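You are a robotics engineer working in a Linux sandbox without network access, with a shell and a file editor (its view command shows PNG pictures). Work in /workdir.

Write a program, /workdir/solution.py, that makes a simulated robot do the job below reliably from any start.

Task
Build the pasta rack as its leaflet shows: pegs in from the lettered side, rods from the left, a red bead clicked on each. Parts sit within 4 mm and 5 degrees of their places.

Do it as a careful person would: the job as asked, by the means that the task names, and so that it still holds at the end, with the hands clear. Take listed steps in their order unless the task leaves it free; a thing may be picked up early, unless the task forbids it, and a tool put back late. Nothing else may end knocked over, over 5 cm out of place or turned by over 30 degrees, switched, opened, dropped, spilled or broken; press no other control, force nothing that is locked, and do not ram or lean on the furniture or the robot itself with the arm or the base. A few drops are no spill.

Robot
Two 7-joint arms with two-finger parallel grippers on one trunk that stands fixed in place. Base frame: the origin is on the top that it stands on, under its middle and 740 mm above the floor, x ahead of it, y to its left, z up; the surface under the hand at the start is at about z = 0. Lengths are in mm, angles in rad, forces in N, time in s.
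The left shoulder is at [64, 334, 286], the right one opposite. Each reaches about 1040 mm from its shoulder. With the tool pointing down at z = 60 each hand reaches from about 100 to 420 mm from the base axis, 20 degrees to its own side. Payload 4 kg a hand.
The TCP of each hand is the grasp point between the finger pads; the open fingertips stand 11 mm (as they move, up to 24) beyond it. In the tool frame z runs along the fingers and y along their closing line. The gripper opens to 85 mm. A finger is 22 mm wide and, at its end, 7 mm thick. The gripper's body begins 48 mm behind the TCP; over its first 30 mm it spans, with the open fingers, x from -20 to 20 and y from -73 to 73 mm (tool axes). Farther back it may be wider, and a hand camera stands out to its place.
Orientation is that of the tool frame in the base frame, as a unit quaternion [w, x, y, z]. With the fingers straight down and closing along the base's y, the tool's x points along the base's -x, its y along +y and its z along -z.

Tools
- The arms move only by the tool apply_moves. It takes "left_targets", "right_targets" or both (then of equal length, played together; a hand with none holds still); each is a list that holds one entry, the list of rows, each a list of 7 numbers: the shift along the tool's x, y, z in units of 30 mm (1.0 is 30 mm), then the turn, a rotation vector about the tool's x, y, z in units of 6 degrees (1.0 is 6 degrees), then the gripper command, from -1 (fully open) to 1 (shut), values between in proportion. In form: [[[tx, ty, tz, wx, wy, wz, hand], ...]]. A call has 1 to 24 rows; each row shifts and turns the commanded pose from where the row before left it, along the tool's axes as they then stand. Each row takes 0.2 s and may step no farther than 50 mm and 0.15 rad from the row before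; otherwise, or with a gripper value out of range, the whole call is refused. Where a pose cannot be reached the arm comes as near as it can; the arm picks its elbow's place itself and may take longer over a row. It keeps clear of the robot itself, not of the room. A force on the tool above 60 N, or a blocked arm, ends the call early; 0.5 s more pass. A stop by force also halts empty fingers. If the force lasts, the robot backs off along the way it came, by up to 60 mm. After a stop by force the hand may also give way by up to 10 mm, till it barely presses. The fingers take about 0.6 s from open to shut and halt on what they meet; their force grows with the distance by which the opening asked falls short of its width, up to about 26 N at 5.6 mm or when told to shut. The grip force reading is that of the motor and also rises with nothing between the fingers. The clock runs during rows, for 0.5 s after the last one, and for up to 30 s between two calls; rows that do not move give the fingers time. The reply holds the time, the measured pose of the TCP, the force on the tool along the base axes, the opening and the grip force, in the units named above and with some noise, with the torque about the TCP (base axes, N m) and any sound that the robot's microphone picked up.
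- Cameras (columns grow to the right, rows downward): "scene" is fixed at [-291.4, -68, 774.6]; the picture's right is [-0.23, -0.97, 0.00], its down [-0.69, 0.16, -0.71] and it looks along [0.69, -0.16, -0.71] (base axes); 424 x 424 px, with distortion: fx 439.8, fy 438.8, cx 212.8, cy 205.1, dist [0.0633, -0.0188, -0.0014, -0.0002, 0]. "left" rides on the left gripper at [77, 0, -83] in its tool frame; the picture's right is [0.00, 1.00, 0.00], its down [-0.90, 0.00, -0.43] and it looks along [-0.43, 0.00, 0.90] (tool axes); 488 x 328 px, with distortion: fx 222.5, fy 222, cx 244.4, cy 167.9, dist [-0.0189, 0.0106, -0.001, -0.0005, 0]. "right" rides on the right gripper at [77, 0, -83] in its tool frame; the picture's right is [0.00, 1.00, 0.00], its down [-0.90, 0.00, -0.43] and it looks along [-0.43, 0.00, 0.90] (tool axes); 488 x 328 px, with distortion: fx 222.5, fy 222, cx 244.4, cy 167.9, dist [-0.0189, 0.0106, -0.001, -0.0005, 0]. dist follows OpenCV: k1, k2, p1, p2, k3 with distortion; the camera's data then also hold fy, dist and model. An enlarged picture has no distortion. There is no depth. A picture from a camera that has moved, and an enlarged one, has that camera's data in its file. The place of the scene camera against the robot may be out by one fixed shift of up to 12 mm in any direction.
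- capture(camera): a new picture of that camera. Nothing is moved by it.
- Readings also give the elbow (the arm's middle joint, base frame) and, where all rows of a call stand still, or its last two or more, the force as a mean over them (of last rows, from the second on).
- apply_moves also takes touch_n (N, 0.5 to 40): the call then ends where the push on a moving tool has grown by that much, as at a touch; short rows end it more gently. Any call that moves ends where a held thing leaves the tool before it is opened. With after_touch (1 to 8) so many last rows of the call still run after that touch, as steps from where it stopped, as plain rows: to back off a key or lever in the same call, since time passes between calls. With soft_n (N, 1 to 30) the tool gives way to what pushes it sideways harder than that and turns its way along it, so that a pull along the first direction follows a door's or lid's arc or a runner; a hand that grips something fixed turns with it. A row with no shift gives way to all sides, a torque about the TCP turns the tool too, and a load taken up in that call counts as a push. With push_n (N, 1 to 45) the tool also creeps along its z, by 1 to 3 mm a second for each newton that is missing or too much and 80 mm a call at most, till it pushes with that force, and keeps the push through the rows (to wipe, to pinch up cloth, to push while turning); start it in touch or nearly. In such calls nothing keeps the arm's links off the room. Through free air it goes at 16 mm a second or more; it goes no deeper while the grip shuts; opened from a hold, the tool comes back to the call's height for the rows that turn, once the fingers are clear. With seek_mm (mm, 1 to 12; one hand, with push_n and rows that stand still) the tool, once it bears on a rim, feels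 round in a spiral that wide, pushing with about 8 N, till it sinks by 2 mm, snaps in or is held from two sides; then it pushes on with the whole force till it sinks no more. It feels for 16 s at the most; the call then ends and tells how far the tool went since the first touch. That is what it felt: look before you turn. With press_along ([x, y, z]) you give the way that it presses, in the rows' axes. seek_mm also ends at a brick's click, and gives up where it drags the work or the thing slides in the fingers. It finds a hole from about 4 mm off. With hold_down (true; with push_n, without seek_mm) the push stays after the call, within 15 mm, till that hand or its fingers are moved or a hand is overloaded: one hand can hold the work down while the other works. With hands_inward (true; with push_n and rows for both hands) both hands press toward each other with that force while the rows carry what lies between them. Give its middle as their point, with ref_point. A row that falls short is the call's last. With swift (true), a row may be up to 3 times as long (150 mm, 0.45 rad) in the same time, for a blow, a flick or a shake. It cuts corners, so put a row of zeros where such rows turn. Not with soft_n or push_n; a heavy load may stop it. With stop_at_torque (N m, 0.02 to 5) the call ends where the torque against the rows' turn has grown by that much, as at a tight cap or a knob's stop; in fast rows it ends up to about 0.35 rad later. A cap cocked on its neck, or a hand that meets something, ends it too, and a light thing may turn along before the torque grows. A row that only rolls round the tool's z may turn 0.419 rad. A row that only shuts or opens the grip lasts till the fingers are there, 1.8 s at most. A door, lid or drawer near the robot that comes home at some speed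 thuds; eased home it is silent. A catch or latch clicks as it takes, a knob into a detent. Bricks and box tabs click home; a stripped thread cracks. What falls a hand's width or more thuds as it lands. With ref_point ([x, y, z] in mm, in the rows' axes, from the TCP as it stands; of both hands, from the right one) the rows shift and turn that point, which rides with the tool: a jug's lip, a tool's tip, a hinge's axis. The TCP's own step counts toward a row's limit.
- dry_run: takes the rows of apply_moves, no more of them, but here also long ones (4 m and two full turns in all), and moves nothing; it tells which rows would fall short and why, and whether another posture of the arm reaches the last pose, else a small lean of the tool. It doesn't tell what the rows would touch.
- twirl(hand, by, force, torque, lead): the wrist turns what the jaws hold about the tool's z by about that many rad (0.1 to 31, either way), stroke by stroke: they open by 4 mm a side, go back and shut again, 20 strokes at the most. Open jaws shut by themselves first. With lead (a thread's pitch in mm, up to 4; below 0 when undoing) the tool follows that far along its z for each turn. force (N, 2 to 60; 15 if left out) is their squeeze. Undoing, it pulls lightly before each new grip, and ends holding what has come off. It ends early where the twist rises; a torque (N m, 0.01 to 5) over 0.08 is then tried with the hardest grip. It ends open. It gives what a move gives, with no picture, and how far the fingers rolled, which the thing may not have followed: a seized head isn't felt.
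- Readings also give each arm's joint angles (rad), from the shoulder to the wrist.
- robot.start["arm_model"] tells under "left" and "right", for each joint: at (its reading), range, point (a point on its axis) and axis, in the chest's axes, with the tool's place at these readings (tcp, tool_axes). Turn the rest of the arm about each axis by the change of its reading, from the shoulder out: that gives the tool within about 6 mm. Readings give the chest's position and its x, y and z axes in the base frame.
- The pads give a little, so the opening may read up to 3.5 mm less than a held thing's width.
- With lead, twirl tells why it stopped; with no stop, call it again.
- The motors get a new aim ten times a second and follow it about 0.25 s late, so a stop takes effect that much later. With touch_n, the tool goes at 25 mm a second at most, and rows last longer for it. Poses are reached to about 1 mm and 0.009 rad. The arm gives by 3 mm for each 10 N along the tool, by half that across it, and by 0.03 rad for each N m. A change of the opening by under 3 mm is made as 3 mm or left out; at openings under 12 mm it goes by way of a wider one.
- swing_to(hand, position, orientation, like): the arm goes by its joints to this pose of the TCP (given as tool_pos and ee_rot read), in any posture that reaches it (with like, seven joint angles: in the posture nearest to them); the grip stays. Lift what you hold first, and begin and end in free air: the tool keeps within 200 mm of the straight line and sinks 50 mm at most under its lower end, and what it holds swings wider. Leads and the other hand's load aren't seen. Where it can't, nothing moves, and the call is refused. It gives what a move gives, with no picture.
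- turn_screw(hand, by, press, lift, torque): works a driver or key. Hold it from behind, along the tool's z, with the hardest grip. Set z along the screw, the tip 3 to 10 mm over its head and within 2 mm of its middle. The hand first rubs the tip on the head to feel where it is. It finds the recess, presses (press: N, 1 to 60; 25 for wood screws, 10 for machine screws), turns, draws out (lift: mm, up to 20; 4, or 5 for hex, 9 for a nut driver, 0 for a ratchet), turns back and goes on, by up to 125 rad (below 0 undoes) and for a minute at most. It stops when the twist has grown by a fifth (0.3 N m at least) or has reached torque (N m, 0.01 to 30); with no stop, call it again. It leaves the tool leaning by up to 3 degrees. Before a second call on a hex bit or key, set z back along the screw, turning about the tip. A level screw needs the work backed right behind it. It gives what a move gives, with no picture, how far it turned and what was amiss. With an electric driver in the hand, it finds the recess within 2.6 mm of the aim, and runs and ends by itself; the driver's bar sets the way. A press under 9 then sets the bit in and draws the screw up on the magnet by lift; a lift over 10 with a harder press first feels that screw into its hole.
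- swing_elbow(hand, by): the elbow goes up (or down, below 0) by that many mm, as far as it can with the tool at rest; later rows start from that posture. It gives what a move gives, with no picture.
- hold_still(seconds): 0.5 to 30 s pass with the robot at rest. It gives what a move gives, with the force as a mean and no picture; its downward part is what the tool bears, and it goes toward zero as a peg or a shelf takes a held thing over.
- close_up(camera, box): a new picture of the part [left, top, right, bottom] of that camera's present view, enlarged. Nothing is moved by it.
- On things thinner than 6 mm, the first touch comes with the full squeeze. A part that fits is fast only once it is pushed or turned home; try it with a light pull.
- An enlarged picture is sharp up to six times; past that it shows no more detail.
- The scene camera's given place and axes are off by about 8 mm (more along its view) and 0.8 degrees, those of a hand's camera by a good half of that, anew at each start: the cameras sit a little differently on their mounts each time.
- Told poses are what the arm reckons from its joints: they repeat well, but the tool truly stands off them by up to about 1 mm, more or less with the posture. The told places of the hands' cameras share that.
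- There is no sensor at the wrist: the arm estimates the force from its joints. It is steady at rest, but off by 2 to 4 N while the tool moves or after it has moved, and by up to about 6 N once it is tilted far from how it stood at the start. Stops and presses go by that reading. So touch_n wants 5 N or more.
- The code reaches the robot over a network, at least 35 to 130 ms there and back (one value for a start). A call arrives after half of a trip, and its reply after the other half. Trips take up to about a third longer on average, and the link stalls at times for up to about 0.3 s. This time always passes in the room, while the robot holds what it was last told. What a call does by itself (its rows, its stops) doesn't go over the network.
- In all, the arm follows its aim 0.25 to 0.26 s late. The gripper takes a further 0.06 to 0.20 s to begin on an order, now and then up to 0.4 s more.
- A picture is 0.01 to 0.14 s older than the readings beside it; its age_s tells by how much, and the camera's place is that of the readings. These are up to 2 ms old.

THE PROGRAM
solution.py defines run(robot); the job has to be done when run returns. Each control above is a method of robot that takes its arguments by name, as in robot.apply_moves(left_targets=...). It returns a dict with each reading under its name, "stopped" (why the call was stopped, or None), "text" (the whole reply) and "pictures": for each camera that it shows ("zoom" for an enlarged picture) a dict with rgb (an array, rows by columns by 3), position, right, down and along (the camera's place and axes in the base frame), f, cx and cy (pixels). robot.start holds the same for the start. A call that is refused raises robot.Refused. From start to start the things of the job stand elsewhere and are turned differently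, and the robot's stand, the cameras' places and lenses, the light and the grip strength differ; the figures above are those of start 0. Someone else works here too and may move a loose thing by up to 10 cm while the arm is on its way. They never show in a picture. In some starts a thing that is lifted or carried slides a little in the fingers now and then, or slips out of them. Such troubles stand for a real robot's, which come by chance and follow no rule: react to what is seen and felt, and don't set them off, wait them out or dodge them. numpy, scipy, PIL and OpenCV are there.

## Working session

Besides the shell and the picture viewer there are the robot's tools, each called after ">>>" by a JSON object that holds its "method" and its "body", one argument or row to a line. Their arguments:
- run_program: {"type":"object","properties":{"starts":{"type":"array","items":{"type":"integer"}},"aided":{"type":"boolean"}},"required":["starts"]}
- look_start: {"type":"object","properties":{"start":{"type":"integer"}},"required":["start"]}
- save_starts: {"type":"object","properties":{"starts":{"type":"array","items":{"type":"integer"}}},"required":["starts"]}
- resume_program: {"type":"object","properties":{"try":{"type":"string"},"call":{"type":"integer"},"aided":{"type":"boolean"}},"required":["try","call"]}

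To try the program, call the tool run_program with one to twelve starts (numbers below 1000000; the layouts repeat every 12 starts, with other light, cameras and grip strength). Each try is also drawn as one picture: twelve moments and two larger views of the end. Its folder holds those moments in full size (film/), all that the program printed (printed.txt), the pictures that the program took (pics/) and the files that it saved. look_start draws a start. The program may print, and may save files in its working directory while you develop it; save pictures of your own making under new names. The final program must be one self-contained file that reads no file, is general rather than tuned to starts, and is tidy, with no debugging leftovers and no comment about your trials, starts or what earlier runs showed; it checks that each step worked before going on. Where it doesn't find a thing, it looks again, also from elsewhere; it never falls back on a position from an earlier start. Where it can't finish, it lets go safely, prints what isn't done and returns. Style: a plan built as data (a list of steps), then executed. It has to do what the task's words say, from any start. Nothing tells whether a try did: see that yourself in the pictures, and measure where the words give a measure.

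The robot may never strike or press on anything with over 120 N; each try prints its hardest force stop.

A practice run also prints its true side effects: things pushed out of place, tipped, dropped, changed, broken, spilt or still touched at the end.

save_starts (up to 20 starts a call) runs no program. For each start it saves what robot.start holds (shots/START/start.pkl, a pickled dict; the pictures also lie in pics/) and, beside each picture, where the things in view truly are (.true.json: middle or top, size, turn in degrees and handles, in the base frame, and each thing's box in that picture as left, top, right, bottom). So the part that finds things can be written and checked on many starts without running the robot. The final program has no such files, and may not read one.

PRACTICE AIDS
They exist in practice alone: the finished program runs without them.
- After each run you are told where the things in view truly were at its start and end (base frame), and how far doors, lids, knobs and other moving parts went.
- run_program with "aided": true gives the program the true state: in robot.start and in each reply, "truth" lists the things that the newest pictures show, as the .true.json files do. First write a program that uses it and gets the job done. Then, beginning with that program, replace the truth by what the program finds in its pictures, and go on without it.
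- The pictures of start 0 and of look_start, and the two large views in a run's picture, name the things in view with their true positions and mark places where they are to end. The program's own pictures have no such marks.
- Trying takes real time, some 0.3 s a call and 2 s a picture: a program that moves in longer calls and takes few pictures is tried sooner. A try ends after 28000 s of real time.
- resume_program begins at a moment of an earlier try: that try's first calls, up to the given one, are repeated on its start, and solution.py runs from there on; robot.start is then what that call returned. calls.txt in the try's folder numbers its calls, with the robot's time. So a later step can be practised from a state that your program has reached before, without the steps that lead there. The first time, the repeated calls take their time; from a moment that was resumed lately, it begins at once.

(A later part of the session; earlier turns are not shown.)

```bash
cd /workdir && wc -l src/*.py dev/*.py solution.py && cat dev/build.sh dev/p.sh && cat dev/x13.py dev/x8.py dev/notes.py dev/proto.py
```

```text
    94 src/a_geometry.py
   122 src/b_shapes.py
    62 src/b_shapes2.py
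   236 src/c_fit.py
   284 src/d_arms.py
   279 src/e_rig.py
   260 src/f_plan.py
   105 src/h_work.py
   242 src/j_fit.py
    56 dev/base.py
    27 dev/dims.py
    21 dev/dims2.py
    27 dev/footdims.py
    22 dev/handgrid.py
    30 dev/layouts.py
    57 dev/lib.py
    11 dev/mont.py
    31 dev/notes.py
    28 dev/ortho0.py
    93 dev/proto.py
    15 dev/t_arm.py
    13 dev/x1.py
    16 dev/x10.py
    17 dev/x11.py
     9 dev/x12.py
    14 dev/x13.py
    28 dev/x2.py
    10 dev/x3.py
     6 dev/x4.py
    20 dev/x5.py
    29 dev/x6.py
    16 dev/x7.py
    28 dev/x8.py
     6 dev/x9.py
  1850 solution.py
  4164 total
#!/bin/bash
# build.sh [extra files]: joins the sources into solution.py
cd /workdir; cat src/*.py "$@" > solution.py; python3 -m py_compile solution.py
#!/bin/bash
# p.sh [run] : printed text of a run, shortened
d=${1:+$(ls -d /workdir/runs/$1*)}; d=${d:-$(ls -d /workdir/runs/* | tail -1)}
sed -e 's/the force on the tool changed by as much as was asked.*got/TOUCH/; s/stopped in row/row/; s/ (\(right\|left\) hand)//; s/  */ /g' $d/printed.txt | cut -c1-${W:-170}
def run(robot):
    rig,t,W,more=begin2(robot,'/workdir/runs/022_start10/ck_done5.pkl'); F=Fitter(W); F.rack={n:t[i] for n,i in more['rack'].items()}; S=leaflet_steps()
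    for k,th in ((6,t[7]),(7,t[8]),(8,t[9])):
        st=S[k]; hand,g=fetch(F,st,th)
        way=F.approach(st,hand,g); rig.busy={hand}
        F.thread(st,hand,way.trail); rig.busy=set()
        letgo(F,st,hand,g)
        save(rig,'done%d'%k,W,rack={n:t.index(x) for n,x in F.rack.items()})
    for k,th in ((11,t[14]),(12,t[13])):
        st=S[k]; hand,g=fetch(F,st,th)
        way=F.approach(st,hand,g); rig.busy={hand}
        F.click(st,hand,way.trail); rig.busy=set()
        letgo(F,st,hand,g)
        save(rig,'done%d'%k,W,rack={n:t.index(x) for n,x in F.rack.items()})
def fetch(F,step,thing,hands=HANDS,n=0):
    W=F.worker; rig=W.rig; rack=list(F.rack.values()); foot=rack[0]; P=W.planner
    d=P.direct(step,F.seat(step),thing,rack,hands)
    if not d:
        pick,T,grasp,spot=P.staging(step,F.seat(step),thing,rack,[site(foot.T)],hands); print('staging',pick.hand,grasp.tilt,untwist(spot))
        W.take(thing,pick,T,grasp); W.put(pick.hand,spot,grasp)
        d=P.direct(step,F.seat(step),thing,rack,hands)
    _,pick,T,grasp=d; print('direct',step.name,pick.hand,grasp.tilt,grasp.G[:3,3],grasp.G[:3,2],grasp.G[:3,0])
    try: W.take(thing,pick,T,grasp)
    except Trouble as e:
        print('TROUBLE',e); assert n<2; rig.load[pick.hand]=None; rig.grip(pick.hand,60); rig.slide(pick.hand,moved(rig.aim[pick.hand],40*Z)); return fetch(F,step,thing,hands,n+1)
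    return pick.hand,grasp
def letgo(F,step,hand,grasp):
    W=F.worker; rig=W.rig; thing=rig.load[hand][0]
    print('at seat',untwist(inv(F.seat(step))@rig.look(hand).tool@rig.load[hand][1]))
    W.release(hand,grasp.width+GAPE/2,-45*rig.aim[hand][:3,2]); F.rack[step.name]=thing
    W.measure(rig.look(hand,carry(thing.T,corners(thing.shape))),thing,(1.5,1.5,1.5,1,1,1)); print('in foot',untwist(inv(F.rack['foot'].T@step.seat)@thing.T))
def peek(F,hand):
    rig=F.rig; sp=rig.space(hand,load=rig.load[hand])
    ws=[rig.way(hand,[facing((x,y,z),-Z,d)],sp) for x in (350,450) for y in (-100,0,100) for z in (420,) for d in (X,-X,Y,-Y)]
    rig.travel(min([w for w in ws if w],key=lambda w:w.cost)); rig.busy.add(hand)
    c=(rig.tool(hand)@rig.load[hand][1])[:3,3]; out=[]
    for al in [(0,.5,1),(0,-.5,1),(.5,0,1),(-.5,0,1),(.6,.6,1),(0,1,.8),(0,-1,.8),(.6,-.6,1),(-.6,.6,1),(-.6,-.6,1)]:
        try:
            if watch(rig,other(hand),c,al,170): out.append((rig.tool(hand)@rig.load[hand][1],vdump(rig.look(other(hand),c[None],30))))
        except Trouble as e: print(e)
        if len(out)==2: break
    pickle.dump(out,open('peek_%s.pkl'%rig.load[hand][0].kind,'wb')); rig.busy.clear()

RIG=[None]
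def note(tag,a,b,c=None,r=None):
    rig=RIG[0]
    if isinstance(b,(Sight,list)):
        if rig: overlay(rig,b if isinstance(b,list) else [b],tag+'_'+a)
        print('#%d %s %s sup %.2f %.2f n %d'%(rig.robot.n if rig else 0,tag,a,*r),c.d,c.doubt,'WIDE'*int(c.leeway.max()>9))
    elif c is not None: print('#%d'%a.robot.n,tag,b,a.joints(b),'->',c,a.tool(b)[:3,3],a.arms[b].tool(c[None])[0,:3,3])
    else: say(a,tag,b)
def save(rig,tag,W=None,**more):
    st=dict(start=rig.robot.start,things=[(t.kind,t.T) for t in rig.things],aim=rig.aim,asked=rig.asked,pinch=W and W.pinch,
            load={h:l and (rig.things.index(l[0]),l[1]) for h,l in rig.load.items()},n=rig.robot.n,more=more,reading={k:v for k,v in rig.reading.items() if k!='pictures'})
    pickle.dump(st,open('ck_%s.pkl'%tag,'wb')); print('CHECKPOINT',tag,rig.robot.n)
def begin2(robot,ck=None):
    rig,t=begin(robot,ck); RIG[0]=rig; W=Worker(rig); more={}
    if ck:
        st=pickle.load(open(ck,'rb')); W.pinch=st.get('pinch') or {}; more=st['more']
    return rig,t,W,more
def fetch(W,step,thing,rack,hands=HANDS):
    rig=W.rig; foot=rack[0]; P=W.planner
    d=P.direct(step,foot.T,thing,rack,hands)
    if not d:
        pick,T,grasp,spot=P.staging(step,foot.T,thing,rack,[site(foot.T)],hands); print('staging',pick.hand,grasp.tilt,untwist(spot))
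        W.take(thing,pick,T,grasp); W.put(pick.hand,spot,grasp)
        d=P.direct(step,foot.T,thing,rack,hands)
    _,pick,T,grasp,seat=d; print('direct',step.name,pick.hand,grasp.tilt,grasp.G[:3,3],untwist(inv(foot.T@step.seat)@seat))
    W.take(thing,pick,T,grasp)
    return pick.hand,grasp,inv(foot.T)@seat
def approach(W,step,hand,grasp,rel,rack):
    rig=W.rig; g=grasp._replace(G=inv(rig.load[hand][1]))
    way=W.planner.fit_way(step,hand,g,rack[0].T@rel,rig.things,rack,rig.fixed(hand)); rig.travel(way)

import pickle,time
np.set_printoptions(precision=2, suppress=True, linewidth=170)
def lying(kind,x,y,yaw):
    # truth convention: z axis of the part lies along (sin yaw, -cos yaw)
    d=np.array([np.sin(np.radians(yaw)),-np.cos(np.radians(yaw)),0])
    mid,z={'post':(115,9),'peg':((PEG_SHANK-PEG_HEAD)/2,8),'rod':((ROD_SHAFT-ROD_HEAD)/2,19)}[kind]
    return Thing(kind,facing(np.array([x,y,z])-d*mid,d,Z))
def start10(rig):
    t=[Thing('foot',on_table(283.5,57.5,-93.8)),lying('post',521,-237,92+90*0),lying('post',460,-289,92),Thing('bar',on_table(393,-183,2)),Thing('bar',on_table(334,-255,-6)),
       lying('peg',249,-380,85),lying('peg',324,-465,108)]+[lying('rod',x,392.4,0) for x in (257,303,349,395,441)]+[Thing('bead',on_table(x,y,0)) for x,y in [(257,-128),(88,-181),(146,-208),(142,-350),(133,-302)]]
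    for p in t[1:3]:
        m=p.middle; p.T=moved(turn(Z,-90)@moved(p.T,-m),m)
    t.append(Thing('leaflet',on_table(615,80,0),Shape().bulk((0,0,133),(200,470,266))))
    t.append(Thing('rest',on_table(349,401,0),Shape().bulk((0,80,7),(220,14,14)).bulk((0,-80,7),(220,14,14)).bulk((0,0,4),(20,160,8))))
    rig.things=t; rig.walls=[(X,740),(-Y,720)]; rig.edges=[(-X,55),(Y,750)]
    rig.mounts['left'].pivot=twist(np.array([1.64,0.88,15.63,0.17,-0.35,-0.16]))
    rig.mounts['right'].pivot=twist(np.array([3.98,-0.74,-2.97,-0.36,0.15,-0.23]))
    return t
def watch(rig,hand,target,along,dist,downs=None):
    ways=[]
    sp=rig.space(hand,load=rig.load[hand],partner=rig.body(other(hand)))
    for d in downs or [X,-X,Y,-Y]:
        if np.linalg.norm(np.cross(unit(d),unit(along)))<.3: continue
        w=rig.way(hand,[rig.viewpoint(hand,np.array(target,float),along,dist,np.array(d,float))],sp)
        if w: ways.append(w)
    if not ways: print('no view',target,along); return False
    rig.travel(min(ways,key=lambda w:w.cost)); rig.call('hold_still',seconds=.5); return True
def vdump(v):
    d=dict(v.__dict__); d['mount']=v.mount.T; d.pop('slack'); return d

def packed(r):
    r=dict(r)
    if r.get('pictures'): r['pictures']={k:dict(p,rgb=cv2.imencode('.png',np.asarray(p['rgb']),[cv2.IMWRITE_PNG_COMPRESSION,1])[1].tobytes()) for k,p in r['pictures'].items()}
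    return r
def unpacked(r):
    if isinstance(r,dict) and r.get('pictures'): r['pictures']={k:dict(p,rgb=cv2.imdecode(np.frombuffer(p['rgb'],np.uint8),1)) for k,p in r['pictures'].items()}
    return r
class Counted:
    def __init__(s,robot,n=0):
        s.r=robot; s.n=n; s.start=robot.start; s.Refused=robot.Refused; s.f=None
        if False: s.f=open('tape.pkl','wb'); pickle.dump(packed(robot.start),s.f)
    def __getattr__(s,name):
        f=getattr(s.r,name)
        def g(**k):
            s.n+=1
            try: r=f(**k)
            except s.Refused as e:
                if s.f: pickle.dump((name,k,str(e)),s.f); s.f.flush()
                raise
            if s.f: pickle.dump((name,k,packed(r)),s.f); s.f.flush()
            return r
        return g
class Tape:
    offline=True
    class Refused(Exception): pass
    def __init__(s,run):
        import glob
        s.f=open(glob.glob('/workdir/runs/%s*/tape.pkl'%run)[0],'rb'); s.start=unpacked(pickle.load(s.f))
    def __getattr__(s,name):
        def g(**k):
            n,kk,r=pickle.load(s.f); assert n==name,(n,name)
            if isinstance(r,str): raise s.Refused(r)
            return unpacked(r)
        return g
def say(rig,tag,hand):
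    r=rig.reading
    txt=[l for l in r['text'].splitlines() if not l.startswith(('left_','right_','chest','clock','stopped')) and 'joints allow' not in l]
    print('#%d %s t=%.1f pos'%(rig.robot.n,tag,r['clock']),rig.tool(hand)[:3,3],'F',rig.force(hand),'M',r[hand+'_moment'],'open',rig.opening(hand),r[hand+'_grasp_force'],'|',r['stopped'],'|',txt)
def save(rig,tag,**more):
    st=dict(start=rig.robot.start,things=[(t.kind,t.T) for t in rig.things],aim=rig.aim,asked=rig.asked,
            load={h:l and (rig.things.index(l[0]),l[1]) for h,l in rig.load.items()},n=rig.robot.n,more=more,reading={k:v for k,v in rig.reading.items() if k!='pictures'})
    pickle.dump(st,open('ck_%s.pkl'%tag,'wb')); print('CHECKPOINT',tag,rig.robot.n)
def begin(robot,ck=None):
    robot=Counted(robot)
    if ck:
        st=pickle.load(open(ck,'rb')); robot.start=st['start']; robot.n=st['n']
    rig=Rig(robot); t=start10(rig)
    if ck:
        for a,(k,T) in zip(t,st['things']): a.T=T
        rig.aim,rig.asked,rig.reading=st['aim'],st['asked'],st['reading']
        rig.load={h:l and (t[l[0]],l[1]) for h,l in st['load'].items()}
    return rig,t
def draw(sights,sc=2,gamma=1):
    v=sights[0].view
    im=cv2.resize((255*(v.rgb/255.)**gamma).astype(np.uint8),None,fx=sc,fy=sc,interpolation=cv2.INTER_CUBIC)
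    for s in sights:
        p,_,_=s.outline()
        for u in v.pixels(carry(s.place(),p)): cv2.circle(im,tuple(int(a) for a in ((u+.5)*sc-.5)*16),16,(0,255,0),-1,cv2.LINE_AA,4)
    return im

def overlay(rig,sights,tag): cv2.imwrite('ov_%03d_%s.png'%(rig.robot.n,tag),draw(sights)[...,::-1])
```

```bash
cd /workdir && cat src/a_geometry.py src/b_shapes.py src/b_shapes2.py
```

```text
"""Builds the pasta rack: posts, pegs, cross bars, rods and beads, in the leaflet's order.

Lengths are in mm and poses are 4 x 4 matrices. In the foot's frame x runs from left to right
as seen from the lettered side, y away from that side and z up.
"""
import itertools
from collections import namedtuple

import cv2
import numpy as np
from scipy.spatial.transform import Rotation

HANDS = ("left", "right")
X, Y, Z = np.eye(3)
NO_BALLS = np.zeros((0, 4))


class Trouble(Exception):
    """A step went wrong in a way that another attempt may mend."""


# ------------------------------------------------------------------ geometry

def unit(v):
    v = np.asarray(v, float)
    return v / np.linalg.norm(v, axis=-1, keepdims=True)


def pose(position=(0, 0, 0), axes=None):
    T = np.eye(4)
    T[:3, 3] = position
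    if axes is not None:
        T[:3, :3] = axes
    return T


def shift(x=0.0, y=0.0, z=0.0):
    return pose((x, y, z))


def turn(axis, degrees):
    return pose(axes=cv2.Rodrigues(np.asarray(axis, float) * np.radians(degrees))[0])


def twist(d):
    """The pose for three shifts and a rotation vector in degrees."""
    return pose(d[:3], cv2.Rodrigues(np.radians(d[3:]))[0])


def untwist(T):
    return np.r_[T[:3, 3], np.degrees(Rotation.from_matrix(T[:3, :3]).as_rotvec())]


def inv(T):
    return pose(-T[:3, :3].T @ T[:3, 3], T[:3, :3].T)


def carry(T, points):
    return np.asarray(points, float) @ T[:3, :3].T + T[:3, 3]


def moved(T, by):
    """T shifted along the base's axes."""
    return pose(by) @ T


def facing(position, z, x):
    """A pose with its z along z and its x as near to x as can be."""
    z = unit(z)
    x = unit(x - z * np.dot(x, z))
    return pose(position, np.column_stack([x, np.cross(z, x), z]))


def between(A, B, share):
    d = untwist(inv(A) @ B)
    return A @ twist(d * share)


def apart(A, B):
    """Distance in mm and angle in degrees from one pose to another."""
    d = untwist(inv(A) @ B)
    return np.linalg.norm(d[:3]), np.linalg.norm(d[3:])


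def heading(v):
    return np.degrees(np.arctan2(v[1], v[0]))


def on_table(x, y, yaw, z=0.0):
    return shift(x, y, z) @ turn(Z, yaw)


def other(hand):
    return HANDS[1 - HANDS.index(hand)]


# ------------------------------------------------------------------ the parts' shapes

class Shape:
    """A wire model of blocks, holes and turned parts, with boxes that stand for its bulk.

    Each of its marks is a point on an edge: place, tangent, the normals of the two faces that
    meet there, the edge's rounding, whether it shows only in outline, and the edge's number.
    """

    def __init__(self, spacing=3.0):
        self.spacing, self.boxes, self.solid, self.rounds = spacing, [], [], []
        self.marks, self.flanks = np.zeros((0, 15)), np.zeros((0, 5))

    def mark(self, points, tangents, side_a, side_b, rounding=0.0, smooth=False):
        number = self.marks[-1, 14] + 1 if len(self.marks) else 0
        columns = [np.broadcast_to(c, points.shape) for c in (points, tangents, side_a, side_b, (rounding, smooth, number))]
        self.marks = np.vstack([self.marks, np.hstack(columns)])
        return self

    def edge(self, a, b, side_a, side_b, rounding=0.0):
        count = max(4, int(np.linalg.norm(b - a) / self.spacing))
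        shares = (np.arange(count)[:, None] + 0.8) / (count + 0.6)
        return self.mark(a + (b - a) * shares, unit(b - a), side_a, side_b, rounding)

    def bulk(self, centre, size):
        self.boxes.append((np.array(centre, float), np.array(size, float) / 2))
        return self

    def block(self, centre, size, rounding=0.0, skip=lambda middle: False):
        centre, half = self.bulk(centre, size).boxes[-1]
        self.solid.append((centre, half - rounding - 0.1))
        for k, a, b in itertools.product(range(3), (-1, 1), (-1, 1)):
            along, side_a, side_b = np.eye(3)[k], a * np.eye(3)[(k + 1) % 3], b * np.eye(3)[(k + 2) % 3]
            middle = centre + (half - rounding) * (side_a + side_b)
            if not skip(middle):
                self.edge(middle - half * along, middle + half * along, side_a, side_b, rounding)
        return self

    def window(self, centre, half_a, half_b, normal):
        """The rim of a rectangular opening in a face."""
        for (a, b), side in itertools.product(((half_a, half_b), (half_b, half_a)), (-1, 1)):
            self.edge(centre + side * a - b, centre + side * a + b, normal, normal)
        return self

    def hole(self, centre, normal, radius):
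        outward = circle(radius) @ facing(centre, normal, np.roll(np.abs(normal), 1))[:3, :3].T
        return self.mark(centre + radius * outward, np.cross(normal, outward), normal, normal)

    def turned(self, profile):
        """A part turned about z; profile holds (radius, z, sharp) from its lower to its upper end."""
        points = np.array([(0, profile[0][1])] + [p[:2] for p in profile] + [(0, profile[-1][1])], float)
        normals = unit(np.diff(points, axis=0)[:, ::-1] * (1, -1))
        for k, (radius, z, sharp) in enumerate(profile):
            outward = circle(radius)
            faces = [n[0] * outward + n[1] * Z for n in normals[k:k + 2]]
            if normals[k, 0] * normals[k + 1, 1] > normals[k, 1] * normals[k + 1, 0]:
                self.mark(radius * outward + z * Z, np.cross(Z, outward), *faces, smooth=not sharp)
        for k, (a, b, normal) in enumerate(zip(points, points[1:], normals)):
            if normal[0] > 0.1:
                count = int(np.linalg.norm(b - a) / self.spacing) + 2
                line = a + (b - a) * (np.arange(count)[:, None] + 0.5) / count
                self.flanks = np.vstack([self.flanks, np.column_stack([line, np.tile((*normal, -1 - k), (count, 1))])])
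        return self

    def round_bulk(self, radius, low, high):
        self.rounds.append((radius, low, high))
        return self.bulk((0, 0, (low + high) / 2), (2 * radius, 2 * radius, high - low))

    def outline(self, eye):
        """Points, tangents and edge numbers of all that shows from the eye."""
        marks = self.marks
        to_eye = unit(eye - marks[:, :3])
        a, b = marks[:, 6:9], marks[:, 9:12]
        facing_a, facing_b = (to_eye * a).sum(1), (to_eye * b).sum(1)
        rim = facing_a * facing_b < 0
        outward = unit(np.where(rim[:, None], a * np.abs(facing_b)[:, None] + b * np.abs(facing_a)[:, None], a + b))
        shows = rim | ((np.minimum(facing_a, facing_b) > 0.15) & (marks[:, 13] == 0))
        parts = [np.column_stack([marks[:, :3] + marks[:, 12:13] * outward, marks[:, 3:6], marks[:, 14]])[shows]]
        radius, z, across, along, number = self.flanks.T
        cosine = (radius - along * (eye[2] - z) / across) / max(np.hypot(eye[0], eye[1]), 1e-6)
        for side in (-1, 1):
            angle = np.arctan2(eye[1], eye[0]) + side * np.arccos(np.clip(cosine, -1, 1))
            c, s = np.cos(angle), np.sin(angle)
            parts.append(np.column_stack([radius * c, radius * s, z, -along * c, -along * s, across,
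                                          number + side / 4])[np.abs(cosine) < 1])
        marks = np.vstack(parts)
        points, keep = marks[:, :3], np.ones(len(marks), bool)
        for centre, half in self.solid:
            keep &= ~behind_box(eye, points, centre, half)
        for radius, low, high in self.rounds:
            for z in np.linspace(low + 3, high - 0.3, 6):
                share = (z - eye[2]) / (points[:, 2] - eye[2] + 1e-9)
                crossing = eye[:2] + share[:, None] * (points[:, :2] - eye[:2])
                keep &= ~((share > 0) & (share < 0.97) & (np.linalg.norm(crossing, axis=1) < radius - 0.5))
        return points[keep], marks[keep, 3:6], marks[keep, 6]


def circle(radius):
    angle = np.linspace(0, 2 * np.pi, max(20, int(4 * radius)), endpoint=False)
    return np.column_stack([np.cos(angle), np.sin(angle), 0 * angle])


def corners(shape):
    signs = np.array(list(itertools.product((-1, 1), repeat=3)))
    return np.vstack([centre + half * signs for centre, half in shape.boxes])


def tip_reach(opening):
    """How far the fingertips stand beyond the TCP."""
    return 24 - 57 + np.sqrt(57 ** 2 - (opening / 2 - 5.5) ** 2)


def finger_shape(opening):
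    shape, tip, pad = Shape().bulk((0, 0, -75), (40, 84, 54)), tip_reach(opening), opening / 2
    for side in (-1, 1):
        shape.bulk((0, side * (pad + 4), tip - 19), (22, 8, 40))
        shape.bulk((0, side * (pad + 8), tip - 24), (22, 16, 38))
        shape.bulk((0, side * (pad + 20), tip - 46), (38, 40, 22))
        shape.bulk((0, side * (pad / 2 + 40), tip - 72), (38, 80 - pad, 34))
    return shape


PLATE, SOCKET_X, SOCKET_FLOOR, SOCKET_TOP, SOCKET_SIDE, PEG_Z = 18.0, 115.0, 20.0, 54.0, 27.0, 39.0
POST_LENGTH, POST_HOLE = 230.0, 20.0
BAR_HEIGHT, BAR_SIDE, BAR_HOLE_Z, BAR_SINK = 43.0, 14.0, 31.0, 18.0
BAR_HOLES = (-88.0, -44.0, 0.0, 44.0, 88.0)
PEG_HEAD, PEG_SHANK, ROD_HEAD, ROD_SHAFT, BEAD_LENGTH, BEAD_SINK = 24.0, 54.0, 18.0, 271.0, 21.0, 12.0


def foot_shape(rounding=1.5, socket_rounding=0.5):
    shape = Shape().block((0, 0, PLATE / 2), (300, 130, PLATE), rounding)
    for x in (-SOCKET_X, SOCKET_X):
        shape.block((x, 0, (PLATE + SOCKET_TOP) / 2), (42, 2 * SOCKET_SIDE, SOCKET_TOP - PLATE), socket_rounding,
                    skip=lambda middle: middle[2] < PLATE + 2)
        shape.window(np.array([x, 0, SOCKET_TOP - 0.2]), 9.35 * X, 15.3 * Y, Z)
        for side in (-1, 1):
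            shape.hole(np.array([x, side * SOCKET_SIDE, PEG_Z]), side * Y, 3.6)
    return shape


def post_shape(rounding=1.0):
    shape = Shape().block((0, 0, POST_LENGTH / 2), (18, 30, POST_LENGTH), rounding)
    for side in (-1, 1):
        shape.hole(np.array([0, side * 15, POST_HOLE]), side * Y, 4.2)
    return shape


def bar_shape():
    shape = Shape().block((0, 0, BAR_HEIGHT / 2), (2 * BAR_SIDE, 210, BAR_HEIGHT))
    for y, side in itertools.product(BAR_HOLES, (-1, 1)):
        shape.hole(np.array([side * BAR_SIDE, y, BAR_HOLE_Z]), side * X, 5.45)
    return shape


def pin_shape(head_radius, head, dome, radius, length, tip_radius, chamfer, spacing):
    """A peg or rod along z, with its origin where the head meets the shaft."""
    profile = [(head_radius - dome, -head, 0), (head_radius - 0.3 * dome, 0.3 * dome - head, 0), (head_radius, dome - head, 0),
               (head_radius, 0, 1), (radius, 0, 0), (radius, length - chamfer, 0), (tip_radius, length, 0)]
    return Shape(spacing).turned(profile).round_bulk(head_radius, -head, 0).round_bulk(radius, 0, length)


def bead_shape():
    """A bead along z, with its origin in the mouth of its hole."""
    profile = [(11, 0, 1), (11, BEAD_LENGTH - 3, 0), (10.1, BEAD_LENGTH - 0.9, 0), (8, BEAD_LENGTH, 0)]
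    return Shape(1.5).turned(profile).round_bulk(11, 0, BEAD_LENGTH)


SHAPES = {"foot": foot_shape(), "post": post_shape(), "bar": bar_shape(), "bead": bead_shape(),
          "peg": pin_shape(8, PEG_HEAD, 2, 3, PEG_SHANK, 1.9, 3, 1.5),
          "rod": pin_shape(10, ROD_HEAD, 4, 5, ROD_SHAFT, 3, 2.5, 4)}


class Thing:
    """Something on the table: its kind, its shape and where it was last seen."""

    def __init__(self, kind, T, shape=None):
        self.kind, self.T, self.shape = kind, T, shape or SHAPES[kind]

    @property
    def middle(self):
        points = corners(self.shape)
        return carry(self.T, (points.min(0) + points.max(0)) / 2)
```

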